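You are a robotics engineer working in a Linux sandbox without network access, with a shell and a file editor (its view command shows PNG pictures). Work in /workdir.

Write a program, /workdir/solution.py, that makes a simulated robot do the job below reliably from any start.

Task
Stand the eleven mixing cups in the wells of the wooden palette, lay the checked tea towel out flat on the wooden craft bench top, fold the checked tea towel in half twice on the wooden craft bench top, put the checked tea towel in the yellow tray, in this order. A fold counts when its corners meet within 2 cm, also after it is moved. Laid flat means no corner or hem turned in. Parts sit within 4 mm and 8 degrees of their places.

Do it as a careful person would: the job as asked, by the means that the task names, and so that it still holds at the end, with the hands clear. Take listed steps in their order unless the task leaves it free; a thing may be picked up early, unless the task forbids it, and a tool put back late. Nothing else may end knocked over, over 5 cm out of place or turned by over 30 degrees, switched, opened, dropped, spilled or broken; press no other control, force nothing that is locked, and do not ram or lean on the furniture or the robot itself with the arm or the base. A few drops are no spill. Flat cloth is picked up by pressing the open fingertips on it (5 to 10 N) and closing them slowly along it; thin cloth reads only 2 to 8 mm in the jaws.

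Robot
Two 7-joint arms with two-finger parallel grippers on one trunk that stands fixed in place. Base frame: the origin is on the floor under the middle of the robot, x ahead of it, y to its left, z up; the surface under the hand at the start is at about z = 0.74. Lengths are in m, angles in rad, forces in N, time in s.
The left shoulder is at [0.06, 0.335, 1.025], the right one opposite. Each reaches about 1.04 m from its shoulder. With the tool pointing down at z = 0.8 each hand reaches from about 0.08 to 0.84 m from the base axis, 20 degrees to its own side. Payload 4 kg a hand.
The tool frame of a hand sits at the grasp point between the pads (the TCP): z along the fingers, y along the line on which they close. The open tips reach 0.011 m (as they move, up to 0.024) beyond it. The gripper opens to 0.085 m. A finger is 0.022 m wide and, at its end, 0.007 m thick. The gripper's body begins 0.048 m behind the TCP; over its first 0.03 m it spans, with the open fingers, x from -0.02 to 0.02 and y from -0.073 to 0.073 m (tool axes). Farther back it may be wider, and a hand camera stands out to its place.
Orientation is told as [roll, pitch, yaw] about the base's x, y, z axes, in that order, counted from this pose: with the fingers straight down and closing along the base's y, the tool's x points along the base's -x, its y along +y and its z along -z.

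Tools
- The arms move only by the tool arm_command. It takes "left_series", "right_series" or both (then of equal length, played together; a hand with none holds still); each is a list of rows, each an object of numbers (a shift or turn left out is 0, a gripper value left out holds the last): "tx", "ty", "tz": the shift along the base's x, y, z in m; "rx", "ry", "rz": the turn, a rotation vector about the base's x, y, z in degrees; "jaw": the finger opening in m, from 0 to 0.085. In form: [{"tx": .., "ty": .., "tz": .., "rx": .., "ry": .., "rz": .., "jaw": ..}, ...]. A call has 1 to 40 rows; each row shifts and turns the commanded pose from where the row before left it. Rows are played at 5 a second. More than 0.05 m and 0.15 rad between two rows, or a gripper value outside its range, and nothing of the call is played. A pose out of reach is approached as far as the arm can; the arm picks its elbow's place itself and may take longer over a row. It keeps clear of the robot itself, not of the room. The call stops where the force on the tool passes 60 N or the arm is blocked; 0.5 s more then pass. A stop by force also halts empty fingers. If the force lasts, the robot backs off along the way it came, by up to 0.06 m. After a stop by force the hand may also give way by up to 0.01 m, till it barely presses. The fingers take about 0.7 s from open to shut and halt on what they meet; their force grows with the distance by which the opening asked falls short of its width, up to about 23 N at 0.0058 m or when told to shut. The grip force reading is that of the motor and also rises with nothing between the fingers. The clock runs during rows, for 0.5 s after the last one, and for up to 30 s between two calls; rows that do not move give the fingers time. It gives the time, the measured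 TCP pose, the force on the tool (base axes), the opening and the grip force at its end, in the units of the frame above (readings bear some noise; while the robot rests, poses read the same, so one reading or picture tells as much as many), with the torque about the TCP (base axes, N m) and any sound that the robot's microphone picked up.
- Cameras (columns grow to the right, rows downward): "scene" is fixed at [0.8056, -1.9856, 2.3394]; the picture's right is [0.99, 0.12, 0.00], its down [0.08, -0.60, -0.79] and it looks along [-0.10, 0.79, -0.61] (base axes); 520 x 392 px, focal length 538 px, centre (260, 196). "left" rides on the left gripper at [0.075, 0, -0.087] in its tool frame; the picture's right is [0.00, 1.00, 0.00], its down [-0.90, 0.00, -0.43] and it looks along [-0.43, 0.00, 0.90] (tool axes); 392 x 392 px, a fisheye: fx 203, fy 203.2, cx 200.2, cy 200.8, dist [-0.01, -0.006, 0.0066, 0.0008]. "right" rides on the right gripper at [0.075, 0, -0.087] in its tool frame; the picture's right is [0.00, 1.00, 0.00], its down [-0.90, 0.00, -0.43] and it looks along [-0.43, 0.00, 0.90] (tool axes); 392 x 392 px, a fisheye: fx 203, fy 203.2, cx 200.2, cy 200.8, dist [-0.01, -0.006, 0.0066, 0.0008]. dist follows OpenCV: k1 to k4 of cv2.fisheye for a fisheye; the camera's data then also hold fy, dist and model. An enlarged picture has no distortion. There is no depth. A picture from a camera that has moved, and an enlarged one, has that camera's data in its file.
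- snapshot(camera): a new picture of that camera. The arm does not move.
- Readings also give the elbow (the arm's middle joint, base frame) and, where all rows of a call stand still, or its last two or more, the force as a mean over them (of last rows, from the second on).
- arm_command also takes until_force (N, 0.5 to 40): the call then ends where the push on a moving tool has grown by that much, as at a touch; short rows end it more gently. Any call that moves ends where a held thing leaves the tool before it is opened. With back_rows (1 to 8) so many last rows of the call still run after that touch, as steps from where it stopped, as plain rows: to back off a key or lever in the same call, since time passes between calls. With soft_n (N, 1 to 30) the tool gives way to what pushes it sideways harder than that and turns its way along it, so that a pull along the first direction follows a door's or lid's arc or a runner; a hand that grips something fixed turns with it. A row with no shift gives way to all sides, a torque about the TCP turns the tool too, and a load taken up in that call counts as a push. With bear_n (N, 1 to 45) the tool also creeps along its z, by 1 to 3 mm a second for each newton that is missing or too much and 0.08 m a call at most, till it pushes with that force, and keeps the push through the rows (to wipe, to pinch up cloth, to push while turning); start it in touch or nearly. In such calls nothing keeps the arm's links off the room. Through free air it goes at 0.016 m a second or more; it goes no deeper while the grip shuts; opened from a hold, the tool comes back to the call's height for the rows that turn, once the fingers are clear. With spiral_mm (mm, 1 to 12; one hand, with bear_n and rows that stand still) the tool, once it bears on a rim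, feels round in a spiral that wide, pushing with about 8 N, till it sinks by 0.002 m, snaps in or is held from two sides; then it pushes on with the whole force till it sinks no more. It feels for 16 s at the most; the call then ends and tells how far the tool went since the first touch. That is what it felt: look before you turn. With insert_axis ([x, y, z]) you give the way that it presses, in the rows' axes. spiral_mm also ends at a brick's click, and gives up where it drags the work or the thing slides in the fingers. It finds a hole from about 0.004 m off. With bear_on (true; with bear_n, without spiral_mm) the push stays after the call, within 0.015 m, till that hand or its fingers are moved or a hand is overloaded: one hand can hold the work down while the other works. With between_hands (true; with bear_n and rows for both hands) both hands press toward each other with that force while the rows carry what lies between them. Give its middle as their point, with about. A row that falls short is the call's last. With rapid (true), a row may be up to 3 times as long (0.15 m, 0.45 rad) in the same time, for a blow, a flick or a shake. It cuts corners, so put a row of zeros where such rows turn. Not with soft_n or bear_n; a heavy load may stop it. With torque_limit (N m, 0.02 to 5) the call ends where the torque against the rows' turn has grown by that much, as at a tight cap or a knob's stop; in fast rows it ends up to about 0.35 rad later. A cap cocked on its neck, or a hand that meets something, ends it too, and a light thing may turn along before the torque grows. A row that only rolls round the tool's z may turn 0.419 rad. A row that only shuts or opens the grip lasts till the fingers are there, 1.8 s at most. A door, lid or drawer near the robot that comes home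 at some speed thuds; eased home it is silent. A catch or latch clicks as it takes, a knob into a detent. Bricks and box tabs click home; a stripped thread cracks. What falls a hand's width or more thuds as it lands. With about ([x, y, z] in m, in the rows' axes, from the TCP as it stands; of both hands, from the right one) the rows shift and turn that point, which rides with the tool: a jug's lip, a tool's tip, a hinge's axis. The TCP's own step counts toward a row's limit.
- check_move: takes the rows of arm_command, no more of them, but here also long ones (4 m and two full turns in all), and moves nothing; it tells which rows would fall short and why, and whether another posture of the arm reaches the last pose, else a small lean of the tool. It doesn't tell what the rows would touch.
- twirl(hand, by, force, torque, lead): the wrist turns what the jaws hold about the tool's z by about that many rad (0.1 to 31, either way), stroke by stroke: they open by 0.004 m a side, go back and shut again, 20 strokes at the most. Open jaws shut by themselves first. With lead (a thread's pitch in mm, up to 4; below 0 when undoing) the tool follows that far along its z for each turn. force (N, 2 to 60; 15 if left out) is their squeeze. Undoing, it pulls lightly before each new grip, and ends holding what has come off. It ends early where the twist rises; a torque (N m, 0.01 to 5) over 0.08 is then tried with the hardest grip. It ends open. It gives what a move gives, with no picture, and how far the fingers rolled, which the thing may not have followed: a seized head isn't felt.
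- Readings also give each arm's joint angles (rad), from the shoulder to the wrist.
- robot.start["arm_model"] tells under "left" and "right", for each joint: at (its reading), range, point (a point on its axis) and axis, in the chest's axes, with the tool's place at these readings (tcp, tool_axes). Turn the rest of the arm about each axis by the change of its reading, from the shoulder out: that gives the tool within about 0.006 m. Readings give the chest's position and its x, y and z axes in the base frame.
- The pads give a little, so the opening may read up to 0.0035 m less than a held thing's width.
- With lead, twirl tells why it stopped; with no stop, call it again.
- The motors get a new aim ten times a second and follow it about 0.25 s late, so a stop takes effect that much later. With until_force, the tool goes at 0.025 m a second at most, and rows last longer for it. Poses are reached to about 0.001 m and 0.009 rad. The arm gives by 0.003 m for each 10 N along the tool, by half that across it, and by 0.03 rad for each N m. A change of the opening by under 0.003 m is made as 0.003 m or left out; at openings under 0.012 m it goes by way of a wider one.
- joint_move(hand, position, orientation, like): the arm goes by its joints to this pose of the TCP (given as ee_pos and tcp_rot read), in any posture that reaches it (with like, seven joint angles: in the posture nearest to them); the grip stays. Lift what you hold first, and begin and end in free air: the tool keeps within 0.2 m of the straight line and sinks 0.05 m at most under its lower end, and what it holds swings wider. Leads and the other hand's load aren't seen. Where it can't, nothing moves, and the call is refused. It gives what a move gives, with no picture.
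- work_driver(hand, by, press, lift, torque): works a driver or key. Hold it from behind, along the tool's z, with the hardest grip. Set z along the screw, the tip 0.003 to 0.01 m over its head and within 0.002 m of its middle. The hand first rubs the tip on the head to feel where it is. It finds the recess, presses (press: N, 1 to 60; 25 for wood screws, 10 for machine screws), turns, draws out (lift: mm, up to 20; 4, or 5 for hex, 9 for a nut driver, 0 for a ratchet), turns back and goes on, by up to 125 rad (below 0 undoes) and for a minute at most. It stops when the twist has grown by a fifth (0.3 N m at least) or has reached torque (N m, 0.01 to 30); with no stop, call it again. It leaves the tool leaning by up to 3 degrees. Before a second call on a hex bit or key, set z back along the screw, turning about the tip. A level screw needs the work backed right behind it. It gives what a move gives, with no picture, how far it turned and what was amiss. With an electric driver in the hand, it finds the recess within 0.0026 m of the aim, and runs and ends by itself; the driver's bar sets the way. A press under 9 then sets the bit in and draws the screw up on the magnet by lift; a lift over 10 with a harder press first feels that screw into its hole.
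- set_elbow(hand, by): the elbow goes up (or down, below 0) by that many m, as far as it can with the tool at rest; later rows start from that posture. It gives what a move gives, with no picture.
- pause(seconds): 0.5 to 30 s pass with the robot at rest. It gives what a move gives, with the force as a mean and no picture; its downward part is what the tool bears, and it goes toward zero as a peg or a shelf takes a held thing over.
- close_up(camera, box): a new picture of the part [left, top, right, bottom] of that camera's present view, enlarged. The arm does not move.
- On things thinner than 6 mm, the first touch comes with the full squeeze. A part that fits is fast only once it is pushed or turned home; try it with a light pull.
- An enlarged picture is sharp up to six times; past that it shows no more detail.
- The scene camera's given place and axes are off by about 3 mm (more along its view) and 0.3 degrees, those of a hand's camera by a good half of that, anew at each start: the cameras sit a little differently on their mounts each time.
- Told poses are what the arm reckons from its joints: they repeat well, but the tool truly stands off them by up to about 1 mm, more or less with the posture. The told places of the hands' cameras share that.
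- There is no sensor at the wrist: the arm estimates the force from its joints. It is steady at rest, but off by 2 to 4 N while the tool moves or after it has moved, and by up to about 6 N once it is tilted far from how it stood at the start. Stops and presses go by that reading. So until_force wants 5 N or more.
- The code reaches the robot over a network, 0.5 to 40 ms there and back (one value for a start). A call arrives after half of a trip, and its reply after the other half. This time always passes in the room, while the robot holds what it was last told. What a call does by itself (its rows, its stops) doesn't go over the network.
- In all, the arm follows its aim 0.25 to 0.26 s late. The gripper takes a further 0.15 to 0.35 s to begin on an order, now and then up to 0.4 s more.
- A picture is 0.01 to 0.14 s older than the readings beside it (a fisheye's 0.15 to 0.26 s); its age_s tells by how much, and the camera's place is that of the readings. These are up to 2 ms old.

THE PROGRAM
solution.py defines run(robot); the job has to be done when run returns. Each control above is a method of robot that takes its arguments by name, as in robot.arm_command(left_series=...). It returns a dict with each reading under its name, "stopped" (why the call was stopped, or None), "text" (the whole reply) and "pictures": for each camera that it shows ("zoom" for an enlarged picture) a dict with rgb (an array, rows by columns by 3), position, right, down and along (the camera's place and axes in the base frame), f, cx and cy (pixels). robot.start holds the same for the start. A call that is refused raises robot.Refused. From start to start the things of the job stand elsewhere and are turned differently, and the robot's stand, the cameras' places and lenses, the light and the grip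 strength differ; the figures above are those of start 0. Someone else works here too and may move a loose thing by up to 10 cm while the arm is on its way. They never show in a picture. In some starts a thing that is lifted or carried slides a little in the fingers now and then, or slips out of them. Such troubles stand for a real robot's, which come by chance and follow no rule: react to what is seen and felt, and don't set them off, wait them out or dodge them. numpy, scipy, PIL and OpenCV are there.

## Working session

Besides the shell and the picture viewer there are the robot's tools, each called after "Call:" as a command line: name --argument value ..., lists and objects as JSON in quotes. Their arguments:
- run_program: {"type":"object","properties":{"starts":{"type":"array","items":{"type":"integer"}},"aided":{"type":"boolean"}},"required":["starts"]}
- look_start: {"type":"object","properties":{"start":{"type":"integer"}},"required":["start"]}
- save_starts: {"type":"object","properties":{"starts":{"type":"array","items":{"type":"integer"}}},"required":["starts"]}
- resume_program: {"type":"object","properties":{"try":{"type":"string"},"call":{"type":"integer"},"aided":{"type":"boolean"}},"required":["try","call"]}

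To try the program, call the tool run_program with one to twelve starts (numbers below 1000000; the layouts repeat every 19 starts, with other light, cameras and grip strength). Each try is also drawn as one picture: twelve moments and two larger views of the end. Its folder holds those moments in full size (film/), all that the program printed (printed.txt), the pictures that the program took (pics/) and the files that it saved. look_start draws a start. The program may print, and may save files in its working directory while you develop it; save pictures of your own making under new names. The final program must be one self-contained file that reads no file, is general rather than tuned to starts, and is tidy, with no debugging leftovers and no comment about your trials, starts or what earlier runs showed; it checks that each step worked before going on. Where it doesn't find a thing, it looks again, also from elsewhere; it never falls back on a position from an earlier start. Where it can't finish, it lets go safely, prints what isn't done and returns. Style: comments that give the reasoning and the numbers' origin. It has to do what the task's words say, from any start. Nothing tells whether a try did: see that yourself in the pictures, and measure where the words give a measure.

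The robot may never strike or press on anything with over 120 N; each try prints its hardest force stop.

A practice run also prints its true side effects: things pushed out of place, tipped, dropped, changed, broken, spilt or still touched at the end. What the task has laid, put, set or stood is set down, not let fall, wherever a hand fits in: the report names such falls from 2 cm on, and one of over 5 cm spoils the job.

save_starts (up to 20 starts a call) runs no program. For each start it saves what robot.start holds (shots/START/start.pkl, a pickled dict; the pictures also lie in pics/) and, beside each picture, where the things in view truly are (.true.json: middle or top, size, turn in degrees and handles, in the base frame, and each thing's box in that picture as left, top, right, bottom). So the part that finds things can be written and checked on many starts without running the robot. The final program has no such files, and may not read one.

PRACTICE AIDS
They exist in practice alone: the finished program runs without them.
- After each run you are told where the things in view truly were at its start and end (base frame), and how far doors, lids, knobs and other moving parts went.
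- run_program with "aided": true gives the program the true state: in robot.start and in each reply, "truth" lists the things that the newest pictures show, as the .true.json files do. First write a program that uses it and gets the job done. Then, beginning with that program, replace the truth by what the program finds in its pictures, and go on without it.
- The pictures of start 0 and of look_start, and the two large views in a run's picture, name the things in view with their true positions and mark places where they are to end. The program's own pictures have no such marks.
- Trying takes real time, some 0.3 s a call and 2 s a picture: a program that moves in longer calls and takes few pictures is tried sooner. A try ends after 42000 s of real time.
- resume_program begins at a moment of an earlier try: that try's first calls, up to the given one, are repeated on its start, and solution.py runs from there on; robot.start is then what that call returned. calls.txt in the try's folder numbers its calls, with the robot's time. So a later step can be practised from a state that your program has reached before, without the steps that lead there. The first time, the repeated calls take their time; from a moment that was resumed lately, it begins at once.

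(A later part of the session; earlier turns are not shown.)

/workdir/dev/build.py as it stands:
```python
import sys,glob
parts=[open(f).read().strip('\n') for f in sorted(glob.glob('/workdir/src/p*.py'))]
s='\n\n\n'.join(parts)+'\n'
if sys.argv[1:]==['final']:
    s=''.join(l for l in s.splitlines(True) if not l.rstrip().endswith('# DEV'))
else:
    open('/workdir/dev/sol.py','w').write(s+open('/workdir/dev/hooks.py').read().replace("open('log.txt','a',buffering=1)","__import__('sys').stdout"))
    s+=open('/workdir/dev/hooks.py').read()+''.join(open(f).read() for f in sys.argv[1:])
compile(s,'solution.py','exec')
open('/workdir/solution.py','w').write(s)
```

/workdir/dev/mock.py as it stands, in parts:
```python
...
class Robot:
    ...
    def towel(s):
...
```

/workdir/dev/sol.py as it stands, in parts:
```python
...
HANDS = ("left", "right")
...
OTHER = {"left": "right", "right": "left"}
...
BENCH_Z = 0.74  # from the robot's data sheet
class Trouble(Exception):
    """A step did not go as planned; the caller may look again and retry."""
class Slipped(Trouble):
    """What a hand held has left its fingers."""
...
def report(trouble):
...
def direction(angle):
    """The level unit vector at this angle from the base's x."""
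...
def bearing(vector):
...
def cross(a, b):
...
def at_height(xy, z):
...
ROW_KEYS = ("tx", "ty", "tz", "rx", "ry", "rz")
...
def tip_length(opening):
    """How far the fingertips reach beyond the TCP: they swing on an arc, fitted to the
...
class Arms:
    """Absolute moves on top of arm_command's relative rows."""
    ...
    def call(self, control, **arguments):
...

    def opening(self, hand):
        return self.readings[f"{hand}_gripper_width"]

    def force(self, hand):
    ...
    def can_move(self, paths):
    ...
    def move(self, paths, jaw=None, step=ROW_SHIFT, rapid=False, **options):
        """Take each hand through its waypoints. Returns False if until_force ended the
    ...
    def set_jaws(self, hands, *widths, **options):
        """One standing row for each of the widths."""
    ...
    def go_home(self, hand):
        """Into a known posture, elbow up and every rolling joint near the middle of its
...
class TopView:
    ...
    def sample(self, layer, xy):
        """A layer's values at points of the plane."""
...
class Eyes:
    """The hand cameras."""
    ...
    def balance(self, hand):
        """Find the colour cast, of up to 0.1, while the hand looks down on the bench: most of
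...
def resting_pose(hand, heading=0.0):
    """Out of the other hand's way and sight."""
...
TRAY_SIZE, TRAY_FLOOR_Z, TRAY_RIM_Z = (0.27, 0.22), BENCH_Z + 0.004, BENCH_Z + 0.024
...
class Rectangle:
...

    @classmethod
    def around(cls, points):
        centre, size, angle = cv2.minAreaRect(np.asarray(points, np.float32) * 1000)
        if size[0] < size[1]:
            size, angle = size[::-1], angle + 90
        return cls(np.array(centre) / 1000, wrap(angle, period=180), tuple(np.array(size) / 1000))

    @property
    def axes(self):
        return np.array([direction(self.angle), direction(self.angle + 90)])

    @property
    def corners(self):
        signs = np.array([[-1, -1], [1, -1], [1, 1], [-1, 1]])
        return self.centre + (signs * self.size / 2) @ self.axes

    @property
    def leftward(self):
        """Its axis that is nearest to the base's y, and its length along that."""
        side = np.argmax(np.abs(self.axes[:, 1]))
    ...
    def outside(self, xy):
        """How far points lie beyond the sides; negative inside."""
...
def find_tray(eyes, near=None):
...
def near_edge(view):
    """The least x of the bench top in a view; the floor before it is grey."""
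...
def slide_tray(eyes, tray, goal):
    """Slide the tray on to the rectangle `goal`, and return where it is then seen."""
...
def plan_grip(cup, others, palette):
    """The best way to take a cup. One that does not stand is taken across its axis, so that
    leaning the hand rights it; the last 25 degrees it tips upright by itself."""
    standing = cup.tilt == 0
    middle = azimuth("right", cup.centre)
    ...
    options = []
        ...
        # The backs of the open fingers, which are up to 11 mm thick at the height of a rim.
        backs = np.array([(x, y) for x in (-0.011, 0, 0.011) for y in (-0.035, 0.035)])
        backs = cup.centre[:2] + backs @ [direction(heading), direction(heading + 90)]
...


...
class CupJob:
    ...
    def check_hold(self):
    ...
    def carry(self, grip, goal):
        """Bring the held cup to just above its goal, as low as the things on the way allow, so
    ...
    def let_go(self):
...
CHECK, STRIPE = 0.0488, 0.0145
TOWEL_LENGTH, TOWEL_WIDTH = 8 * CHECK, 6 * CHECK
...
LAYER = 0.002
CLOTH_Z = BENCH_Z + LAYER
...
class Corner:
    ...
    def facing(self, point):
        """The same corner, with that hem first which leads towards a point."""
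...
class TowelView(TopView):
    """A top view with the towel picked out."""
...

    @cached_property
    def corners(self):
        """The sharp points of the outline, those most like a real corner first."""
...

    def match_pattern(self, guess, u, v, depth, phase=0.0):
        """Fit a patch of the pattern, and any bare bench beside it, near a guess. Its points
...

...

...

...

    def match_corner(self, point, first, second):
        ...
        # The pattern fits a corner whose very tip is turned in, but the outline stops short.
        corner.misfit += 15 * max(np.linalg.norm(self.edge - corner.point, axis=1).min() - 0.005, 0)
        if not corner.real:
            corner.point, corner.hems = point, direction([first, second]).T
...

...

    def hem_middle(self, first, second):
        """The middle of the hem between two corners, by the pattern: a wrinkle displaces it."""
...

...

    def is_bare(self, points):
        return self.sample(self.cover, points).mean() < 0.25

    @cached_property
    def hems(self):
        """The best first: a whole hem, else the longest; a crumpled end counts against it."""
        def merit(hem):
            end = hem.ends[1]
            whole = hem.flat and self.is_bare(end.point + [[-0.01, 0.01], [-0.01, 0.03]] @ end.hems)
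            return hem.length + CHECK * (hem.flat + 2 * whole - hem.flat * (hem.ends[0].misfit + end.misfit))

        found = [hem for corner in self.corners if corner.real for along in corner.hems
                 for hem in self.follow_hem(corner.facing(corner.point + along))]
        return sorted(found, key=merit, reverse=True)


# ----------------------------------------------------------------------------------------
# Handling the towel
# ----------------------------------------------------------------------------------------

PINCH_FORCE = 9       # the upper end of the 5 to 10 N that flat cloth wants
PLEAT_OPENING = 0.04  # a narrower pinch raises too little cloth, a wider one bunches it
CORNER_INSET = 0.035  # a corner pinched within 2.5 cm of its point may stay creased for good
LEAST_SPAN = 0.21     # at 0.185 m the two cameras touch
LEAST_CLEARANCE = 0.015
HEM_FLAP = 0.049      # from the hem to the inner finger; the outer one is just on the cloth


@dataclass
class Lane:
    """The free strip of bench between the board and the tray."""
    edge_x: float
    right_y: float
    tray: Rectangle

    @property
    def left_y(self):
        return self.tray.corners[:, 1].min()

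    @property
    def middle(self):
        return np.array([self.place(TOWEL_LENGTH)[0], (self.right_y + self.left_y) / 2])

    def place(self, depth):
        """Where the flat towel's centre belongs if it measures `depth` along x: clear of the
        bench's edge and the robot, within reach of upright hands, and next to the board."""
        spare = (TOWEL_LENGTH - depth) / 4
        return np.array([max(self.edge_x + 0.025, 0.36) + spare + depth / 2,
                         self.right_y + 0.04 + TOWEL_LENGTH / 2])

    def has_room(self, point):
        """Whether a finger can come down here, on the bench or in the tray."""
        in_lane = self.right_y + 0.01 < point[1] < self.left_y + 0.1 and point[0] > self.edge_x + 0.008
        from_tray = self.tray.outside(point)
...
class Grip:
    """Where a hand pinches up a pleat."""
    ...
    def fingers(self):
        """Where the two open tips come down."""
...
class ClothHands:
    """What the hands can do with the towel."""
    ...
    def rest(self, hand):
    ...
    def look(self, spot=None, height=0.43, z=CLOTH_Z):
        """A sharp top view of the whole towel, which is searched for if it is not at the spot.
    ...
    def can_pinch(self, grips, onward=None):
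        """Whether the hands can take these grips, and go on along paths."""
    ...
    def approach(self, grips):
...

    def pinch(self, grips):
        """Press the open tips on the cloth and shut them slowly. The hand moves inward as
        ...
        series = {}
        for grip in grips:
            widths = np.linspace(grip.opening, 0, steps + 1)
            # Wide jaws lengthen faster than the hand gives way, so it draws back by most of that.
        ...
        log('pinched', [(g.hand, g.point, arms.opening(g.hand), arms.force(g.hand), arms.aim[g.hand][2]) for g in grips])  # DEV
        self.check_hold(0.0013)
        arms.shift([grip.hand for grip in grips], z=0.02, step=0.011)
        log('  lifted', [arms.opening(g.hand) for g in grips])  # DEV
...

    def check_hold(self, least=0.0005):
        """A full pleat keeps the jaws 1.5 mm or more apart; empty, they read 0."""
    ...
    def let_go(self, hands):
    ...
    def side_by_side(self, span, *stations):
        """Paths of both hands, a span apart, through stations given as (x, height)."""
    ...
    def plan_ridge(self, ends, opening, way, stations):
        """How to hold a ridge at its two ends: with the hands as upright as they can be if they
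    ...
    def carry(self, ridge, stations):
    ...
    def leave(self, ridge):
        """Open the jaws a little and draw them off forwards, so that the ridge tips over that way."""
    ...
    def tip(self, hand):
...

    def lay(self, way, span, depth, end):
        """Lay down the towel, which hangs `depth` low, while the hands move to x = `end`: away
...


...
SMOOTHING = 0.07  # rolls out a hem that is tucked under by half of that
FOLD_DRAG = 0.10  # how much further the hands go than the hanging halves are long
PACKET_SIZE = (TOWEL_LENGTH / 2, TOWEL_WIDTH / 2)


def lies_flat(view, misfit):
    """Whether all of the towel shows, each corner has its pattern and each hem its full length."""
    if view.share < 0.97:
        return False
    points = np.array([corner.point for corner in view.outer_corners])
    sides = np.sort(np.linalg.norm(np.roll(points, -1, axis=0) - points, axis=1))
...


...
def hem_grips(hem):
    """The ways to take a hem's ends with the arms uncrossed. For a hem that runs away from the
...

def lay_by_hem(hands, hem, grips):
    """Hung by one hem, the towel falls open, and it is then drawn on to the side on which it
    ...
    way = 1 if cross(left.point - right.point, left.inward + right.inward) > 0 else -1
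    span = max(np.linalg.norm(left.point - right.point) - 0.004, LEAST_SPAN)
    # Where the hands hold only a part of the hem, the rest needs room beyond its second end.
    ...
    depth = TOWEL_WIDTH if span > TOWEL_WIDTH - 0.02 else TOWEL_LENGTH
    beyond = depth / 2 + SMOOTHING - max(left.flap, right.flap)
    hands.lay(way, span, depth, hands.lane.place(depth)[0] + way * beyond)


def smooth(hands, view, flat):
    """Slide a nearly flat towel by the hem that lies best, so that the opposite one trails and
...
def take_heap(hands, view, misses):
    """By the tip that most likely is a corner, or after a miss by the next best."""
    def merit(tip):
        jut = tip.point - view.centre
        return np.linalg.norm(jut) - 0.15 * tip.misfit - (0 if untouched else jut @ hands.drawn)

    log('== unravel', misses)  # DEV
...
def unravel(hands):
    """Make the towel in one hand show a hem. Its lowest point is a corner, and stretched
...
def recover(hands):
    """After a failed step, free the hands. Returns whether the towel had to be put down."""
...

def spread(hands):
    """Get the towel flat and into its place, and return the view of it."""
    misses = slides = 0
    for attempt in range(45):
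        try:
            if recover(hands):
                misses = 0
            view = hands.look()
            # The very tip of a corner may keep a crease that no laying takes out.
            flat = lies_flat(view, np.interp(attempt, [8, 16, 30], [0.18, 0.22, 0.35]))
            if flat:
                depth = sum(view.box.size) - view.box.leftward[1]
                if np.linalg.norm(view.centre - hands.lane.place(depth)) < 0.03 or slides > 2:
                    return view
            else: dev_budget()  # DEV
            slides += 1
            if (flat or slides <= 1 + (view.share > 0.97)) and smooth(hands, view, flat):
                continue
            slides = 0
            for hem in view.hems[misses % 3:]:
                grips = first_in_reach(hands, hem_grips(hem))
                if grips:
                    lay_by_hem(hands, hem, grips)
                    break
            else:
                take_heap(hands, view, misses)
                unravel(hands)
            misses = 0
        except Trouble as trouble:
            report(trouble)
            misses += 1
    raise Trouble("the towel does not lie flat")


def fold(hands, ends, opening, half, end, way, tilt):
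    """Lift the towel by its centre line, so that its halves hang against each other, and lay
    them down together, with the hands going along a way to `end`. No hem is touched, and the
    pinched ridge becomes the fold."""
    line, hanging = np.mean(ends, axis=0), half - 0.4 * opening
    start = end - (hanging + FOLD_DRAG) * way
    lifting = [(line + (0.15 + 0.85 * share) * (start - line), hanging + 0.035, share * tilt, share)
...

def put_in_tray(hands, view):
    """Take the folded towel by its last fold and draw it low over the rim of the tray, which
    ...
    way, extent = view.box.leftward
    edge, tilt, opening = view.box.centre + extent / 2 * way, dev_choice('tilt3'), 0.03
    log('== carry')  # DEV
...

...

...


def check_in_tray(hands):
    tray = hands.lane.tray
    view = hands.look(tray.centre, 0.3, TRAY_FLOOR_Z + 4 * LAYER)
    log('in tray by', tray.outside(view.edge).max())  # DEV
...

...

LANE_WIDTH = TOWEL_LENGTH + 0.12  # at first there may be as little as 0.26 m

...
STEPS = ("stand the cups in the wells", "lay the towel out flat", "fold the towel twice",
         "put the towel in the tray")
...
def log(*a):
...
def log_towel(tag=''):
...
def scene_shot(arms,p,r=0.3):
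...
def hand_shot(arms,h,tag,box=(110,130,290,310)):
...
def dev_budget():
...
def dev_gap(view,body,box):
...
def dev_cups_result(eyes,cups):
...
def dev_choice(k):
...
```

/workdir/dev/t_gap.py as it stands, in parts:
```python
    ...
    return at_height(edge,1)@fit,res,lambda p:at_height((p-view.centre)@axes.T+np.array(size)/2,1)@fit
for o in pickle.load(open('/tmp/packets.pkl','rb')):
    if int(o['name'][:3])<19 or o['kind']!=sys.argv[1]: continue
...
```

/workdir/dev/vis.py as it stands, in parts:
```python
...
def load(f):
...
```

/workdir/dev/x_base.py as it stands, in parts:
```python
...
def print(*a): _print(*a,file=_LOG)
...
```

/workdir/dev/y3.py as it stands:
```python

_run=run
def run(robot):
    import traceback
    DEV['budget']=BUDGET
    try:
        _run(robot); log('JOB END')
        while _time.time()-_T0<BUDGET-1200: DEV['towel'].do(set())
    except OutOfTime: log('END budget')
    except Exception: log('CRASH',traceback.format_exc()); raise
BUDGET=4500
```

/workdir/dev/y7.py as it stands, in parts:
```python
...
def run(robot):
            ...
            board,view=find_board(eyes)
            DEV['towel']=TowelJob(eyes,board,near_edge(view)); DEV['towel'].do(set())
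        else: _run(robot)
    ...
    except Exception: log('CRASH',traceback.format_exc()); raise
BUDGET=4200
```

```bash
cd /workdir && cp -r src src_bak8 && cat > /tmp/ed1.py <<'E'
import sys; sys.path.insert(0,'/workdir/dev'); from ed import sub
sub('p1','''    def opening(self, hand):''','''    @property
    def time(self):
        return self.readings["t"]

    def opening(self, hand):''')
sub('p6',('    def hem_middle(self','    @cached_property\n    def box'),'',
'''        corner.misfit += 15 * max(np.linalg.norm(self.edge - corner.point, axis=1).min() - 0.005, 0)
''','''        corner.misfit += 15 * max(self.shortfall(corner.point) - 0.005, 0)
''',
'''    def match_pattern(self''','''    def shortfall(self, point):
        """How near the outline comes to a point."""
        return np.linalg.norm(self.edge - point, axis=1).min()

    def match_pattern(self''',
'''        return sorted(found, key=merit, reverse=True)
''','''        return sorted(found, key=merit, reverse=True)


@dataclass
class TopLayer:
    """The uppermost layer of the flat or folded towel. A place on it is counted from one of its
    corners, along the long hem and along the short one."""
    view: TowelView
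    axes: np.ndarray
    stripes: np.ndarray  # as those of a corner
    size: np.ndarray

    @classmethod
    def of_flat(cls, view):
        corner = min(view.outer_corners, key=lambda corner: corner.misfit)
        axes = view.box.axes * np.sign(view.box.axes @ (view.centre - corner.point))[:, None]
        stripes = corner.facing(corner.point + axes[0]).stripes
        return cls(view, axes, np.array(stripes), np.array([TOWEL_LENGTH, TOWEL_WIDTH]))

    def seen_in(self, view):
        """The same layer in a new view, with its corner at the near right."""
        left = view.box.leftward[0]
        return replace(self, view=view, axes=np.array([direction(bearing(left) - 90), left]))

    def find(self, place):
        """Where a place lies, by the phase of the stripes in the check around it. The outline
        alone would be misled by wrinkles, and by lower layers that stick out."""
        view = self.view
        guess = view.centre + (place - self.size / 2) @ self.axes
        local = (view.xy[view.cloth] - guess) @ self.axes.T
        weights = view.stripes[view.cloth] * (np.abs(local).max(axis=1) < CHECK / 2)
        wave = weights @ np.exp(2j * np.pi * (local + place - self.stripes * STRIPE / 2) / CHECK)
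        return guess + np.angle(wave) / (2 * np.pi) * CHECK @ self.axes

    def outline(self):
        """That of all layers, as places on this one."""
        places = np.array(list(itertools.product(
            *(np.linspace(0.04, side - 0.04, round(side / CHECK)) for side in self.size))))
        points = at_height([self.find(place) for place in places], 1)
        return at_height(self.view.edge, 1) @ np.linalg.lstsq(points, places, rcond=None)[0]

    def corner_gap(self):
        """How far apart the four corners of the twice folded towel lie. A longer layer shows in
        the outline. The lowest one may be shorter and hidden, but its corner is the mirror
        image of the top one in the second fold."""
        u, v = self.outline().T
        # A corner ends 1 to 2 mm short of where its hems would meet.
        top, longest = 0.0015 + np.array([(0, 0), (u[v < 0.04].min(), v[u < 0.04].min())])
        on_fold = (v > 0.75 * self.size[1]) & (u > 0.015) & (u < 0.15)
        slope, width = np.polyfit(u[on_fold], v[on_fold], 1)
        mirrored = -slope * TOWEL_WIDTH, 2 * width - TOWEL_WIDTH + 0.01  # the loop takes up 1 cm
        lowest = np.clip(mirrored, longest, (max(u.max() - self.size[0], longest[0]), np.inf))
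        log('  layers', (np.array([top, longest, lowest]) * 1000).round().tolist())  # DEV
        return max(np.linalg.norm(a - b) for a, b in itertools.combinations((top, longest, lowest), 2))

    def fills_its_size(self):
        """Layers that miss each other by 2 cm make the towel 1 cm larger if they lie in line,
        and widen the box around it if they lie askew."""
        view = self.view
        sides = np.sqrt(12 * np.linalg.eigvalsh(np.cov(view.xy[view.cloth].T)))  # of a rectangle
        body, box = sides - sorted(self.size), np.sort(view.box.size) - sorted(self.size)
        dev_gap(view, body, box)  # DEV
        return np.abs(body).max() < 0.009 and box.max() < 0.017
''')
E
python3 /tmp/ed1.py && python3 dev/build.py && cat > dev/t_gap2.py <<'E'
import sys; sys.path.insert(0,'/workdir/dev')
from sol import *; import sol
import pickle
M=[]; sol.log=lambda *a: M.append(a); sol.dev_gap=lambda v,b,x: M.append(((b*1000).round(),(x*1000).round()))
for o in pickle.load(open('/tmp/packets.pkl','rb')):
    if int(o['name'][:3])<int(sys.argv[1]) or o['kind']!='packet': continue
    v=TowelView(*o['args']); C=o['C']; CL=[(1,1),(-1,1),(-1,-1),(1,-1)]
    T=[TopLayer(v,None,np.array(c),np.array(PACKET_SIZE)).seen_in(v) for c in CL]; p=np.array([0.04,0.04])
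    k=min(range(4),key=lambda k:np.linalg.norm(T[k].find(p)-p@T[k].axes-C[k,:2])+(C[:,2].max()-C[k,2]))
    M.clear(); g=T[k].corner_gap(); ok=T[k].fills_its_size()
    print(f"{o['name']:12}{'T' if o['tray'] else ' '} true {o['gap']*1000:3.0f} est {g*1000:4.1f}",ok,M[0][1][1:],*M[1])
E
python3 dev/t_gap2.py 19
```

```text
019/81:009    true  12 est 13.5 True [[3.0, -7.0], [3.0, 6.0]] [4. 0.] [7. 4.]
019/81:013  T true  40 est  8.6 True [[3.0, -7.0], [3.0, -7.0]] [-3. -2.] [-0.  2.]
019/81:014  T true  38 est  4.6 True [[2.0, 3.0], [6.0, 3.0]] [-2. -2.] [1. 2.]
022/81:006    true  33 est 15.4 True [[-2.0, -14.0], [-2.0, -3.0]] [-9. -1.] [-3.  6.]
025/81:006  T true  16 est 13.4 True [[4.0, -12.0], [4.0, -12.0]] [-0. -2.] [3. 2.]
025/81:007  T true  16 est 13.2 True [[4.0, -12.0], [4.0, -12.0]] [ 0. -1.] [3. 3.]
026/570:095   true  16 est 19.4 True [[-6.0, -3.0], [-1.0, 15.0]] [ 1. -0.] [3. 3.]
026/570:100 T true  14 est 11.6 True [[-4.0, 1.0], [-1.0, 12.0]] [-2. -1.] [-0.  2.]
026/570:101 T true  14 est 11.6 True [[-4.0, -0.0], [-2.0, 11.0]] [-2. -1.] [0. 2.]
026/574:064   true  62 est 20.2 False [[-0.0, -19.0], [-0.0, -7.0]] [11.  1.] [27. 17.]
026/574:069 T true  58 est 22.2 False [[1.0, -21.0], [1.0, -10.0]] [ 6. -0.] [18. 12.]
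026/574:070 T true  58 est 21.7 False [[1.0, -20.0], [1.0, -11.0]] [ 7. -0.] [19. 14.]
026/578:060   true  65 est 26.6 False [[-10.0, -13.0], [-8.0, 14.0]] [-1. 11.] [11. 31.]
027/609:018   true  44 est 38.6 False [[1.0, -26.0], [1.0, 13.0]] [21.  1.] [33.  5.]
027/612:016   true  26 est 21.8 True [[-11.0, 3.0], [3.0, 20.0]] [2. 7.] [ 6. 14.]
027/612:021 T true  26 est 18.6 True [[-7.0, 3.0], [-2.0, 20.0]] [-0.  3.] [3. 9.]
027/612:022 T true  26 est 19.6 True [[-8.0, 2.0], [-2.0, 21.0]] [-0.  3.] [4. 9.]
027/614:015   true  10 est  9.2 True [[-0.0, 2.0], [-0.0, 11.0]] [3. 1.] [7. 4.]
027/614:020 T true  15 est 12.1 True [[0.0, 2.0], [0.0, 14.0]] [-2. -6.] [-0. -2.]
027/614:021 T true  15 est 10.9 True [[0.0, 2.0], [0.0, 12.0]] [-2. -6.] [-0. -2.]
027/616:020   true  24 est 18.0 False [[-6.0, -8.0], [-6.0, 10.0]] [10.  7.] [14. 18.]
027/617:021   true  30 est 23.5 False [[-1.0, -14.0], [-0.0, 10.0]] [8. 2.] [17.  9.]
027/624:019   true  43 est 27.9 True [[-4.0, -7.0], [5.0, 19.0]] [8. 4.] [12. 12.]
027/624:024 T true  35 est 34.5 True [[-9.0, -12.0], [3.0, 21.0]] [9. 4.] [14. 16.]
027/624:025 T true  35 est 34.8 False [[-10.0, -12.0], [3.0, 20.0]] [9. 4.] [15. 17.]
027/624:026 T true  35 est 34.4 True [[-10.0, -12.0], [2.0, 20.0]] [8. 4.] [14. 15.]
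027/633:020   true  13 est 14.2 True [[-1.0, 2.0], [0.0, 16.0]] [6. 4.] [8. 8.]
027/633:025 T true  17 est 13.5 True [[0.0, -0.0], [0.0, 13.0]] [3. 1.] [4. 5.]
027/633:026 T true  17 est 13.5 True [[0.0, -1.0], [0.0, 13.0]] [4. 1.] [5. 6.]
```

```bash
cd /workdir && grep -n "class TopLayer\|def shortfall\|hem_middle" src/*.py; grep -n "def time" src/p1*.py; diff -q src src_bak8
```

```text
src/p6_towel_seen.py:102:    def shortfall(self, point):
src/p6_towel_seen.py:204:class TopLayer:
src/p8_towel_job.py:224:    ends = np.array([view.hem_middle(corners[i], corners[(i + 1) % 4]) for i in (first, first + 2)])
src/p8_towel_job.py:245:    ends = view.hem_middle(near_right, near_left) + np.outer([0.03, TOWEL_LENGTH / 2 - 0.035], across)
135:    def time(self):
Files src/p1_arms.py and src_bak8/p1_arms.py differ
Files src/p6_towel_seen.py and src_bak8/p6_towel_seen.py differ
```

```bash
cd /workdir && cat dev/tips.py; cat > dev/t_blunt.py <<'E'
import sys; sys.path.insert(0,'/workdir/dev')
from sol import *; import sol, pickle, glob
sol.log=lambda *a:None
class V(TowelView):
    def shortfall(s,p):
        d=TowelView.shortfall(s,p); s.rec.append((p.copy(),d)); return d
for r in sys.argv[1:]:
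  for f in sorted(glob.glob(f'/workdir/runs/{r}*/d*_towel.pkl')):
    d=pickle.load(open(f,'rb')); t=[t for t in d['truth'] if 'tea' in t['name']]
    if not t or t[0]['lies_open']<0.95: continue
    v=V(d['pictures'],d['low'],d['high'],d['edge_x']); v.rec=[]
    if v.share<0.96: continue
    o=[]
    for c in v.outer_corners:
        p,s=min(v.rec,key=lambda r:np.linalg.norm(r[0]-c.point)); T=np.array(t[0]['own_corners']); k=np.linalg.norm(T[:,:2]-p,axis=1).argmin()
        o.append(f"c{k} {c.misfit-15*max(s-0.005,0):.2f}/{s*1000:4.1f}/{np.linalg.norm(T[k,:2]-p)*1000:2.0f}/{(T[k,2]-0.741)*1000:2.0f}")
    print(f.split('/')[-2][-3:],f.split('/')[-1][1:4],f'{v.share:.3f}',' | '.join(sorted(o)))
E
python3 dev/t_blunt.py 027 026
```

```text
# offset of each true corner from where the other three put it, in flat looks
import sys,glob,numpy as np
np.set_printoptions(linewidth=200,suppress=True,legacy='1.25')
for d in sorted(sum((glob.glob(f'/workdir/runs/{r}_start*') for r in sys.argv[1:]),[])):
    out={}
    for l in open(d+'/log.txt'):
        b=l.split('] ',1)[-1].strip()
        if b.startswith('TRUE  '):
            C=np.array(eval(b[b.index('[['):b.index(']]')+2])); o=float(b.split()[-2])
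            if o<0.96: continue
            side=np.sign(np.cross(C[1]-C[0],C[3]-C[0])[2])
            for k,(a,c) in {1:(0,2),3:(2,0)}.items():
                dl=390-np.linalg.norm((C[k]-C[a])[:2])*1000; ds=293-np.linalg.norm((C[k]-C[c])[:2])*1000; z=(C[k,2]-.741)*1000
                out.setdefault(k,[]).append((int(side),round(dl),round(ds),round(z)))
    for k,v in out.items():
        if min(v[-1][1:3])>4 or v[-1][3]>6: print(d[-12:],k,v[-7:])
609 008 1.029 c0 0.15/ 3.4/ 3/ 0 | c1 0.07/ 1.4/ 3/ 0 | c2 0.11/ 2.9/ 3/ 0 | c3 0.11/ 3.7/ 2/ 0
610 008 0.989 c0 0.19/ 2.2/ 3/10 | c1 0.25/ 4.9/ 8/ 0 | c2 0.06/ 0.4/ 1/ 7 | c3 0.19/11.9/18/ 0
610 009 0.989 c0 0.18/ 2.0/ 3/10 | c1 0.25/ 5.6/ 8/ 0 | c2 0.07/ 0.5/ 1/ 7 | c3 0.20/12.5/17/ 0
610 011 1.003 c0 0.15/ 2.3/ 2/ 8 | c1 0.17/ 1.7/ 2/ 4 | c2 0.06/ 1.0/ 2/ 7 | c3 0.19/11.9/18/ 0
610 012 1.003 c0 0.15/ 2.4/ 2/ 7 | c1 0.21/ 4.1/ 4/ 1 | c2 0.07/ 1.1/ 1/ 6 | c3 0.20/11.8/19/ 0
610 014 1.005 c0 0.14/ 3.8/ 1/ 0 | c1 0.15/ 1.7/ 2/ 3 | c2 0.07/ 0.9/ 1/ 7 | c3 0.19/11.5/18/ 0
610 015 1.007 c0 0.13/ 3.8/ 1/ 0 | c1 0.24/ 4.5/ 4/ 0 | c2 0.06/ 1.0/ 1/ 6 | c3 0.20/11.8/19/ 0
612 005 0.991 c0 0.44/ 0.5/ 9/ 4 | c1 0.31/ 3.3/15/ 0 | c2 0.06/ 1.8/ 3/ 0 | c3 0.06/ 1.8/ 2/ 2
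612 006 1.026 c0 0.16/ 2.0/ 4/ 3 | c1 0.14/ 3.5/ 7/ 0 | c2 0.07/ 1.6/ 3/ 0 | c3 0.06/ 2.5/ 1/ 1
614 005 0.996 c0 0.09/ 2.8/ 4/ 0 | c1 0.06/ 1.5/ 3/ 0 | c2 0.08/ 2.1/ 3/ 0 | c3 0.12/ 3.3/ 4/ 0
616 008 1.015 c0 0.10/ 3.2/ 3/ 0 | c1 0.07/ 1.0/ 3/ 0 | c2 0.08/ 2.7/ 5/ 0 | c3 0.17/ 5.6/ 6/ 0
616 009 1.017 c0 0.10/ 3.0/ 2/ 0 | c1 0.08/ 1.1/ 3/ 0 | c2 0.08/ 2.5/ 5/ 0 | c3 0.17/ 5.6/ 5/ 0
616 010 1.019 c0 0.10/ 2.8/ 3/ 0 | c1 0.07/ 0.9/ 3/ 0 | c2 0.08/ 2.4/ 5/ 0 | c3 0.16/ 4.8/ 5/ 0
617 009 0.970 c0 0.13/ 3.2/ 2/ 3 | c1 0.09/ 2.4/ 1/ 0 | c2 0.30/ 1.2/13/ 0 | c3 0.10/ 3.3/ 3/ 0
617 010 1.018 c0 0.14/ 3.5/ 3/ 4 | c1 0.10/ 2.4/ 2/ 0 | c2 0.07/ 1.8/ 1/ 0 | c3 0.09/ 3.1/ 3/ 0
617 011 1.020 c0 0.13/ 3.5/ 3/ 3 | c1 0.09/ 2.1/ 2/ 0 | c2 0.08/ 2.3/ 1/ 0 | c3 0.09/ 3.2/ 3/ 0
619 006 1.035 c0 0.12/ 4.7/ 4/ 0 | c1 0.07/ 1.5/ 4/ 0 | c2 0.07/ 1.6/ 4/ 0 | c3 0.07/ 2.2/ 2/ 0
619 007 1.038 c0 0.12/ 4.5/ 4/ 0 | c1 0.06/ 1.4/ 4/ 0 | c2 0.07/ 1.3/ 3/ 0 | c3 0.07/ 2.3/ 1/ 0
624 009 1.007 c0 0.14/ 2.8/ 6/ 6 | c1 0.10/ 2.0/ 8/ 6 | c2 0.09/ 2.6/ 3/ 0 | c3 0.11/ 6.3/ 7/10
626 010 0.974 c0 0.11/ 3.7/ 3/ 0 | c1 0.10/ 4.5/ 1/ 0 | c2 0.07/ 2.1/ 1/ 3 | c3 0.37/ 1.5/ 6/ 3
626 012 1.006 c0 0.10/ 4.1/ 3/ 0 | c1 0.12/ 3.0/ 2/ 0 | c2 0.06/ 1.3/ 3/ 3 | c3 0.08/ 1.6/ 3/ 3
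633 005 1.018 c0 0.10/ 3.3/ 5/ 0 | c1 0.06/ 1.6/ 2/ 0 | c2 0.07/ 1.0/ 3/ 1 | c3 0.22/11.0/26/ 0
633 006 1.014 c0 0.11/ 3.5/ 6/ 0 | c1 0.07/ 2.3/ 3/ 0 | c2 0.06/ 0.9/ 2/ 1 | c3 0.21/11.2/25/ 0
633 010 1.033 c0 0.11/ 3.4/ 7/ 0 | c1 0.09/ 1.7/ 2/ 0 | c2 0.13/ 3.6/ 4/ 0 | c3 0.09/ 3.0/ 6/ 0
570 087 1.010 c0 0.13/ 3.4/ 2/ 0 | c1 0.07/ 2.2/ 1/ 0 | c2 0.05/ 0.9/ 1/ 0 | c3 0.08/ 3.6/ 3/ 0
574 056 1.008 c0 0.14/ 2.0/ 1/ 0 | c1 0.13/ 1.9/ 3/ 3 | c2 0.08/ 0.8/ 3/ 5 | c3 0.10/ 2.9/ 1/ 0
578 052 1.011 c0 0.11/ 3.0/ 3/ 0 | c1 0.10/ 1.5/ 1/ 0 | c2 0.07/ 1.8/ 3/ 0 | c3 0.08/ 3.1/ 6/ 1
581 069 0.968 c0 0.15/ 3.6/ 1/ 0 | c1 0.35/ 2.0/ 2/ 6 | c2 0.19/ 1.7/ 3/ 0 | c3 0.08/ 3.4/ 3/ 0
581 070 0.996 c0 0.14/ 3.7/ 2/ 0 | c1 0.09/ 0.4/ 2/ 8 | c2 0.24/ 3.7/ 3/ 0 | c3 0.31/12.6/25/ 0
581 071 1.014 c0 0.14/ 4.0/ 2/ 0 | c1 0.08/ 0.9/ 1/ 7 | c2 0.12/ 2.8/ 1/ 0 | c3 0.21/11.5/23/ 0
581 072 1.015 c0 0.14/ 3.8/ 1/ 0 | c1 0.08/ 0.2/ 1/ 7 | c2 0.11/ 1.7/ 2/ 0 | c3 0.21/11.8/22/ 0
581 073 0.967 c0 0.37/ 4.4/ 3/ 0 | c1 0.20/ 3.0/ 3/ 0 | c2 0.08/ 1.6/ 2/ 0 | c3 0.21/12.4/23/ 0
581 074 1.018 c0 0.12/ 3.3/ 2/ 0 | c1 0.13/ 3.2/ 2/ 0 | c2 0.09/ 2.2/ 1/ 0 | c3 0.20/11.6/23/ 0
581 075 1.013 c0 0.16/ 3.3/ 2/ 0 | c1 0.13/ 2.5/ 2/ 0 | c2 0.07/ 1.2/ 1/ 0 | c3 0.20/12.4/23/ 0
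581 077 1.016 c0 0.13/ 3.8/ 1/ 0 | c1 0.16/ 2.7/ 4/ 2 | c2 0.11/ 2.3/ 2/ 0 | c3 0.20/11.6/23/ 0
581 078 1.012 c0 0.14/ 4.0/ 1/ 0 | c1 0.14/ 2.2/ 3/ 1 | c2 0.08/ 1.3/ 1/ 0 | c3 0.20/12.0/22/ 0
```

```bash
cd /workdir && cat > /tmp/ed2.py <<'E'
import sys; sys.path.insert(0,'/workdir/dev'); from ed import sub
sub('p7','HEM_FLAP = 0.049 ','HEM_FLAP = 0.052 ',
('''    def pinch(self, grips):''','''        for grip in grips:
            arms.resync'''),'''    def press_tip(self, corner):
        """Stroke the shut fingers outwards over a corner whose tip stands up, and press it down."""
        hand = "left" if corner.point[1] > self.lane.middle[1] else "right"
        grip = Grip(hand, corner.point + 0.032 * corner.inward, direction(bearing(corner.inward) + 90),
                    np.zeros(2), 0.0, travel=-0.024 * corner.inward)
        log('== press', corner.point)  # DEV
        self.rest(OTHER[hand])
        if self.can_pinch([grip]):
            self.approach([grip])
            self.arms.shift([hand], *grip.travel, step=0.006)
            self.arms.set_jaws([hand], 0, 0, 0, bear_n=6)
            log('pressed', self.arms.force(hand), self.tip(hand))  # DEV
            self.arms.shift([hand], z=0.08)

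    def pinch(self, grips):
        """Press the open tips on the cloth and shut them slowly. At a hem the hand moves inward
        as they shut, so that the inner finger stands still and pins the towel where it lies."""
        arms = self.arms
        self.approach(grips)
        steps = round(max(grip.opening for grip in grips) / 0.005)
        pressing = 6 + round(max(grip.top for grip in grips) / 0.003)  # it creeps 3 mm a row
        series = {}
        for grip in grips:
            widths = np.linspace(grip.opening, 0, steps + 1)[1:]
            # A row without any shift would wait a second for the fingers.
            shift = at_height(grip.inward * grip.opening / 2 / steps, -0.0001)
            closing = [dict(zip(ROW_KEYS, shift.tolist()), jaw=width) for width in widths.tolist()]
            series[f"{grip.hand}_series"] = [{"jaw": grip.opening}] * pressing + closing + [{"jaw": 0}] * 3
        stopped = arms.call("arm_command", **series, bear_n=PINCH_FORCE)["stopped"]
''',
'''        self.check_hold(0.0013)
        arms.shift([grip.hand''','''        if stopped:
            self.let_go(grip.hand for grip in grips)
            raise Slipped(stopped)
        self.check_hold(0.0013)
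        arms.shift([grip.hand''',
('''    def lay(self, way''',None),'''    def draw_over_edge(self, span, depth):
        """Let the lower hem hang 4 cm below the bench top and draw it up over the near edge,
        which catches and opens a tip that is tucked under too tightly to roll out."""
        edge, low = self.lane.edge_x, depth - HEM_FLAP - 0.045
        out = (edge - 0.028, low + 0.07)
        drawing = self.side_by_side(span, out, (out[0], low), (edge + 0.035, low), (edge + 0.15, low + 0.01))
        if self.arms.can_move(drawing):
            log('== edge')  # DEV
            self.arms.move(self.side_by_side(span, out), step=0.02)
            self.check_hold()
            self.arms.move(drawing, step=0.01)

    def lay(self, way, span, depth, end):
        """Lay down the towel, which hangs `depth` low, while the hands move to x = `end`: away
        from the robot (way 1) or towards it (way -1)."""
        start, _, z = self.tip("left")
        if all(grip.flap for grip in self.held.values()):  # going back a little spreads the flap
            last = [(end + way * 0.02, 0.028), (end + way * 0.01, 0.012), (end - way * 0.008, 0.004)]
        else:  # a corner may dangle under a hand, and is not to be creased
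            last = [(end - way * 0.03, 0.03), (end, 0.018)]
        self.arms.move(self.side_by_side(span, (start, min(depth - 0.02, z - BENCH_Z)), *last), step=0.03)
        log_towel('laid')  # DEV
        self.check_hold()
        self.let_go(HANDS)
''')
sub('p8',
'PACKET_SIZE = (TOWEL_LENGTH / 2, TOWEL_WIDTH / 2)\n','''PACKET_SIZE = (TOWEL_LENGTH / 2, TOWEL_WIDTH / 2)
FLAT_MISFIT = 0.18  # at a corner; one with its very tip turned in has 0.28 or more
TIME_LIMIT = 2400   # s; the job takes about 850 s, and folding afresh 350 s more
''',
('def lay_by_hem(','    span = max'),'''def way_to_lay(grips):
    """The way that leaves the same side of the towel up, so that the held hem falls forward."""
    left, right = grips
    return 1 if cross(left.point - right.point, left.inward + right.inward) > 0 else -1


def lay_by_hem(hands, hem, grips, over_edge=False):
    """Hung by one hem, the towel falls open, and it is then drawn on to the bench. All of it
    comes to lie flat but for the hem in the hands."""
    left, right = grips
    way = 1 if over_edge else way_to_lay(grips)
''',
'''    beyond = depth / 2 + SMOOTHING''','''    if over_edge:
        hands.draw_over_edge(span, depth)
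    beyond = depth / 2 + SMOOTHING''',
'''def smooth(hands''','''def lay_afresh(hands, view, misses, mendings):
    """Lay the towel by its best hem within reach, or after a miss by the next best; returns
    whether there is one. If it lay flat but for a corner, it goes over the bench's edge. A
    picture does not tell to which side a tip is turned in, so the sides take turns."""
    options = [(hem, grips) for hem in view.hems[misses % 3:] for grips in hem_grips(hem)]
    if view.is_open:
        options.sort(key=lambda option: (not view.is_whole(option[0]),
                                         way_to_lay(option[1]) != (-1) ** mendings))
    for hem, grips in options:
        if hands.can_pinch(grips):
            lay_by_hem(hands, hem, grips, view.is_open and view.is_whole(hem))
            return True
    return False


def smooth(hands''',
'    if view.share < 0.97:\n        return False\n    points','    if not view.is_open:\n        return False\n    points',
'''        return np.linalg.norm(jut) - 0.15 * tip.misfit - (0 if untouched else jut @ hands.drawn)
''','''        trailed = 0 if untouched else -jut @ hands.drawn
        return 0.3 * tip.real - 0.15 * tip.misfit + np.linalg.norm(jut) + trailed
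''',
('def spread(hands):','def put_in_tray'),'''def spread(hands):
    """Get the towel flat and into its place, and return the view of it."""
    misses = slides = mendings = 0
    pressed = False
    while hands.arms.time < TIME_LIMIT and misses < 12:
        try:
            if recover(hands):
                misses = 0
            view = hands.look()
            raised = [corner for corner in view.corners
                      if corner.real and view.shortfall(corner.point) > 0.0045]
            if view.is_open and raised and not pressed:
                pressed = True
                for corner in raised:
                    hands.press_tip(corner)
                continue
            # The very tip of a corner may keep a crease that no laying takes out.
            flat = lies_flat(view, FLAT_MISFIT + np.interp(mendings, [0, 5, 8], [0, 0.07, 0.2]))
            if flat:
                depth = sum(view.box.size) - view.box.leftward[1]
                if np.linalg.norm(view.centre - hands.lane.place(depth)) < 0.03 or slides > 2:
                    return view
            else: dev_budget()  # DEV
            slides += 1
            if (flat or slides <= 1 + view.is_open) and smooth(hands, view, flat):
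                continue
            slides, pressed = 0, False
            if not lay_afresh(hands, view, misses, mendings):
                take_heap(hands, view, misses)
                unravel(hands)
            misses, mendings = 0, mendings + view.is_open
        except Trouble as trouble:
            report(trouble)
            misses += 1
    raise Trouble("the towel does not lie flat")


def fold(hands, ends, opening, half, end, way, tilt):
    """Lift the towel by its centre line, so that its halves hang against each other, and lay
    them down together, with the hands going along a way to `end`. No hem is touched, and the
    pinched ridge becomes the fold. Returns where the towel then lies, and how far it was turned."""
    line, hanging = np.mean(ends, axis=0), half - 0.4 * opening
    start = end - (hanging + FOLD_DRAG) * way
    lifting = [(line + (0.15 + 0.85 * share) * (start - line), hanging + 0.035, share * tilt, share)
               for share in np.linspace(0, 1, 5)]
    # The way sets out shallow, so that the hems are brushed backwards as they touch and do not buckle.
    laying = [(point, height, tilt) for point, height in (
        (start + 0.02 * way, hanging + 0.006), (start + 0.08 * way, hanging - 0.025),
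        (end - 0.05 * way, 0.03), (end - 0.03 * way, 0.018), (end, 0.018))]
    ridge = hands.plan_ridge(ends, opening, way, lifting + laying)
    hands.pinch(ridge.grips)
    for h in HANDS * (half < 0.16): hand_shot(hands.arms, h, 'pleat', (120, 130, 280, 290))  # DEV
    hands.carry(ridge, lifting)
    scene_shot(hands.arms, at_height(start, BENCH_Z + half / 2), 0.18); hand_shot(hands.arms, 'right', 'held', (70, 60, 330, 320))  # DEV
    hands.carry(ridge, laying)
    hand_shot(hands.arms, 'right', 'laid', (70, 60, 330, 320))  # DEV
    hands.leave(ridge)
    return end - (hanging - half / 2) * way, ridge.turn


def fold_once(hands, sheet):
    """Across its length, so that the strip is wide enough for two hands again. It comes to lie
    from left to right, close before the robot, where both arms reach all of it."""
    lane = hands.lane
    ends = np.array([sheet.find((TOWEL_LENGTH / 2, across)) for across in (0.04, TOWEL_WIDTH - 0.04)])
    end = np.array([max(lane.edge_x + 0.02, 0.35) + TOWEL_LENGTH / 2 - 0.012,
                    max(lane.right_y + 0.035 + TOWEL_WIDTH / 2, -0.04)])
    log('== fold 1', round(sheet.view.box.angle), (1000 * (ends - sheet.view.box.centre) @ sheet.axes[0]).round())  # DEV
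    middle, turn = fold(hands, ends, PLEAT_OPENING, TOWEL_LENGTH / 2, end, direction(0), 20)
    # The half that hung behind lies on top. Counted from its other end, a hem's pattern is reversed.
    senses = [np.sign(direction(bearing(axis) + turn).sum()) for axis in sheet.axes]
    strip = replace(sheet, stripes=sheet.stripes * senses, size=sheet.size / (2, 1))
    return strip.seen_in(hands.look(middle, 0.35, CLOTH_Z + LAYER))


def fold_again(hands, strip):
    """Towards the tray. It takes a wide pinch to get hold of the lower layer too."""
    ends = np.array([strip.find((along, TOWEL_WIDTH / 2)) for along in (0.03, TOWEL_LENGTH / 2 - 0.035)])
    end = np.array([ends[:, 0].mean(), max(hands.lane.right_y + 0.235, -0.08)])
    log('== fold 2', (1000 * (ends - strip.view.box.centre) @ strip.axes.T).round().tolist())  # DEV
    middle, _ = fold(hands, ends, 0.072, TOWEL_WIDTH / 2, end, direction(90), 25)
    packet = replace(strip, size=strip.size / (1, 2))
    return packet.seen_in(hands.look(middle, 0.3, CLOTH_Z + 3 * LAYER))


''',
"dev_choice('tilt3'), 0.03","35, 0.03",
('\n\ndef check_in_tray',None),'')
sub('p6','''    def is_bare(self, points):
        return self.sample(self.cover, points).mean() < 0.25
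''','''    @property
    def is_open(self):
        """Whether no more than a small corner can be turned in."""
        return bool(self.share > 0.97)

    def is_bare(self, points):
        return self.sample(self.cover, points).mean() < 0.25

    def is_whole(self, hem):
        end = hem.ends[1]
        return hem.flat and self.is_bare(end.point + [[-0.01, 0.01], [-0.01, 0.03]] @ end.hems)
''',
('''            end = hem.ends[1]
            whole =''','''
        found = [hem'''),'''            quality = 1 + 2 * self.is_whole(hem) - sum(end.misfit for end in hem.ends)
            return hem.length + CHECK * hem.flat * quality
''')
sub('p9',('LANE_WIDTH =',None),'''STEPS = STAND, SPREAD, FOLD, PUT_AWAY = ("stand the cups in the wells", "lay the towel out flat",
                                         "fold the towel twice", "put the towel in the tray")
LANE_WIDTH = TOWEL_LENGTH + 0.12  # at first there may be as little as 0.26 m
CORNER_GAP = 0.0175  # the 2 cm allowed, less the error of measuring it


class TowelJob:
    """The tray is slid aside to make room for the flat towel, and put back afterwards."""

    def __init__(self, eyes, board, edge_x, done):
        self.eyes, self.done = eyes, done
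        eyes.arms.move({"right": resting_pose("right", 90)}, rapid=True)
        tray, _ = find_tray(eyes)
        self.lane = Lane(edge_x, board.corners[:, 1].max(), tray)
        self.hands = ClothHands(eyes, self.lane)
        self.tray_home = tray
        spare = max(self.lane.right_y + LANE_WIDTH + TRAY_SIZE[1] / 2 - tray.centre[1], 0)
        self.tray_aside = Rectangle(tray.centre + [0, spare], 0.0, TRAY_SIZE)

    def may_start_afresh(self):
        return self.eyes.arms.time < TIME_LIMIT - 500

    def move_tray(self, goal):
        recover(self.hands)
        self.hands.rest("right")
        tray, _ = find_tray(self.eyes, self.lane.tray.centre)
        self.lane.tray = slide_tray(self.eyes, tray, goal)

    def check_folds(self, packet):
        """A fold that is amiss cannot be mended. Only if there is no time to spread the towel
        afresh is it put away as it is."""
        self.done.discard(FOLD)
        log('RESULT est', round(1000 * packet.corner_gap(), 1))  # DEV
        if packet.fills_its_size() and packet.corner_gap() < CORNER_GAP:
            self.done.add(FOLD)
        elif self.may_start_afresh():
            raise Trouble("the corners of the folded towel do not meet")

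    def check_in_tray(self, packet):
        tray = self.lane.tray
        packet = packet.seen_in(self.hands.look(tray.centre, 0.3, TRAY_FLOOR_Z + 4 * LAYER))
        log('in tray by', tray.outside(packet.view.edge).max())  # DEV
        self.check_folds(packet)
        if tray.outside(packet.view.edge).max() > 0:
            raise Trouble("the towel is not all in the tray")

    def put_away(self, packet):
        view = packet.view
        beside = [view.box.centre[0], view.edge[:, 1].max() + 0.09 + TRAY_SIZE[1] / 2]
        self.move_tray(Rectangle(np.array(beside), 0.0, TRAY_SIZE))
        for _ in range(3):
            view = self.hands.look(view.centre, 0.3, CLOTH_Z + 3 * LAYER)
            self.check_folds(packet.seen_in(view))
            try:
                put_in_tray(self.hands, view)
                break
            except Slipped as trouble:
                report(trouble)
                recover(self.hands)
        self.check_in_tray(packet)
        self.move_tray(self.tray_home)
        self.check_in_tray(packet)
        self.done.add(PUT_AWAY)

    def attempt(self):
        self.done -= {SPREAD, FOLD}
        self.move_tray(self.tray_aside)
        view = spread(self.hands)
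        log('FLAT')  # DEV
        if lies_flat(view, FLAT_MISFIT + 0.07):
            self.done.add(SPREAD)
        strip = fold_once(self.hands, TopLayer.of_flat(view))
        if not strip.fills_its_size():
            raise Trouble("the corners of the first fold do not meet")
        packet = fold_again(self.hands, strip)
        self.check_folds(packet)
        self.put_away(packet)

    def do(self):
        for _ in range(10):
            try:
                self.attempt()
                return
            except Trouble as trouble:
                if not self.may_start_afresh():
                    print(f"Leaving the towel, because {trouble}.")
                    break
                report(trouble)
        self.done.discard(FOLD)
        self.move_tray(self.tray_home)


def withdraw(arms):
    """Set down whatever a hand may still hold, let go and clear the bench."""
    for hand in HANDS:
        try:
            if arms.opening(hand) < 0.04:
                height = arms.aim[hand][2] - BENCH_Z - tip_length(0.0)
                arms.shift([hand], z=0.01 - height, until_force=8)
                arms.set_jaws([hand], arms.opening(hand) + 0.012)
            arms.shift([hand], z=max(BENCH_Z + 0.2 - arms.aim[hand][2], 0.0))
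        except Trouble as trouble:
            print(f"The {hand} hand stays where it is, because {trouble}.")


def run(robot):
    eyes = Eyes(Arms(robot))
    done = set()
    try:
        for hand in reversed(HANDS):
            eyes.arms.go_home(hand)
            eyes.balance(hand)
        eyes.arms.move({"left": resting_pose("left")}, rapid=True)
        cups = CupJob(eyes)
        cups.do()
        dev_cups_result(eyes, cups)  # DEV
        done.add(STAND)
        towel = TowelJob(eyes, cups.board, cups.edge_x, done)
        DEV['towel'] = towel  # DEV
        towel.do()
        towel.hands.rest("left")
        done.discard(STAND)
        cups.do()  # the swinging towel may have brushed one
        dev_cups_result(eyes, cups)  # DEV
        done.add(STAND)
    except Trouble as trouble:
        print(f"Stopping, because {trouble}.")
        log('STOP', trouble)  # DEV
        withdraw(eyes.arms)
    for step in STEPS:
        print(f"{'Done' if step in done else 'NOT done'}: {step}.")
''')
sub('dev/y7.py',"near_edge(view)); DEV['towel'].do(set())","near_edge(view),set()); DEV['towel'].do()","DEV['towel'].do(set())","DEV['towel'].do()")
sub('dev/y3.py',"DEV['towel'].do(set())","DEV['towel'].do()")
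E
python3 /tmp/ed2.py
sed 's/BUDGET=4200/BUDGET=1000/' dev/y7.py > /tmp/y7m.py && python3 dev/build.py /tmp/y7m.py && N=400 timeout 550 python3 dev/mock.py 609 | grep -v "TRUE\|tips\|look \|yellow tray\|follow" | tail -60
```

```text
[1608 2059s 413r] == short 0
[1622 2071s 418r] == unravel 0
[1622 2071s 418r]   VARIANT tipw 0.055
[1627 2080s 418r] pinched [('left', array([0.4874, 0.368 ]), 0.003, array([0, 0, 0]), 0.7689367514640186)]
[1628 2081s 418r]   lifted [0.003]
[1633 2092s 419r] == short 0
[1647 2104s 424r] == unravel 0
[1647 2104s 424r]   VARIANT tipw 0.04
[1652 2112s 424r] pinched [('left', array([0.4873, 0.368 ]), 0.003, array([0, 0, 0]), 0.7716415568635496)]
[1653 2113s 424r]   lifted [0.003]
[1658 2124s 424r] == short 0
[1672 2136s 430r] == unravel 0
[1672 2136s 430r]   VARIANT tipw 0.04
[1677 2144s 430r] pinched [('left', array([0.4874, 0.368 ]), 0.003, array([0, 0, 0]), 0.7716415568635496)]
[1678 2145s 430r]   lifted [0.003]
[1683 2156s 430r] == short 0
[1697 2168s 435r] == unravel 0
[1697 2168s 435r]   VARIANT tipw 0.04
[1702 2176s 435r] pinched [('left', array([0.4873, 0.368 ]), 0.003, array([0, 0, 0]), 0.7716415568635496)]
[1703 2177s 435r]   lifted [0.003]
[1708 2188s 436r] == short 0
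[1722 2200s 441r] == unravel 0
[1722 2200s 441r]   VARIANT tipw 0.055
[1727 2209s 441r] pinched [('left', array([0.4873, 0.368 ]), 0.003, array([0, 0, 0]), 0.7689367514640186)]
[1728 2210s 441r]   lifted [0.003]
[1733 2221s 442r] == short 0
[1747 2233s 447r] == unravel 0
[1747 2233s 447r]   VARIANT tipw 0.055
[1752 2242s 447r] pinched [('left', array([0.4874, 0.368 ]), 0.003, array([0, 0, 0]), 0.7689367514640186)]
[1753 2243s 447r]   lifted [0.003]
[1758 2253s 448r] == short 0
[1772 2266s 453r] == unravel 0
[1772 2266s 453r]   VARIANT tipw 0.055
[1777 2274s 453r] pinched [('left', array([0.4874, 0.368 ]), 0.003, array([0, 0, 0]), 0.7689367514640186)]
[1778 2275s 453r]   lifted [0.003]
[1783 2286s 453r] == short 0
[1797 2298s 458r] == unravel 0
[1797 2298s 458r]   VARIANT tipw 0.055
[1802 2307s 458r] pinched [('left', array([0.4874, 0.368 ]), 0.003, array([0, 0, 0]), 0.7689367514640186)]
[1803 2308s 458r]   lifted [0.003]
[1808 2319s 459r] == short 0
[1822 2331s 463r] == unravel 0
[1822 2331s 463r]   VARIANT tipw 0.055
[1827 2340s 463r] pinched [('left', array([0.4874, 0.368 ]), 0.003, array([0, 0, 0]), 0.7689367514640186)]
[1828 2341s 463r]   lifted [0.003]
[1833 2352s 464r] == short 0
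[1847 2364s 469r] == unravel 0
[1847 2364s 469r]   VARIANT tipw 0.04
[1852 2372s 469r] pinched [('left', array([0.4873, 0.368 ]), 0.003, array([0, 0, 0]), 0.7716415568635496)]
[1853 2373s 469r]   lifted [0.003]
[1858 2384s 469r] == short 0
[1872 2396s 474r] == unravel 0
[1872 2396s 474r]   VARIANT tipw 0.055
[1877 2405s 474r] pinched [('left', array([0.4874, 0.368 ]), 0.003, array([0, 0, 0]), 0.7689367514640186)]
[1878 2406s 474r]   lifted [0.003]
[1883 2416s 475r] == short 0
[1903 2439s 477r] DONE
Trying again, because the corners of the folded towel do not meet.
Leaving the towel, because the towel does not lie flat.
mock time 2439.0000000000073
```

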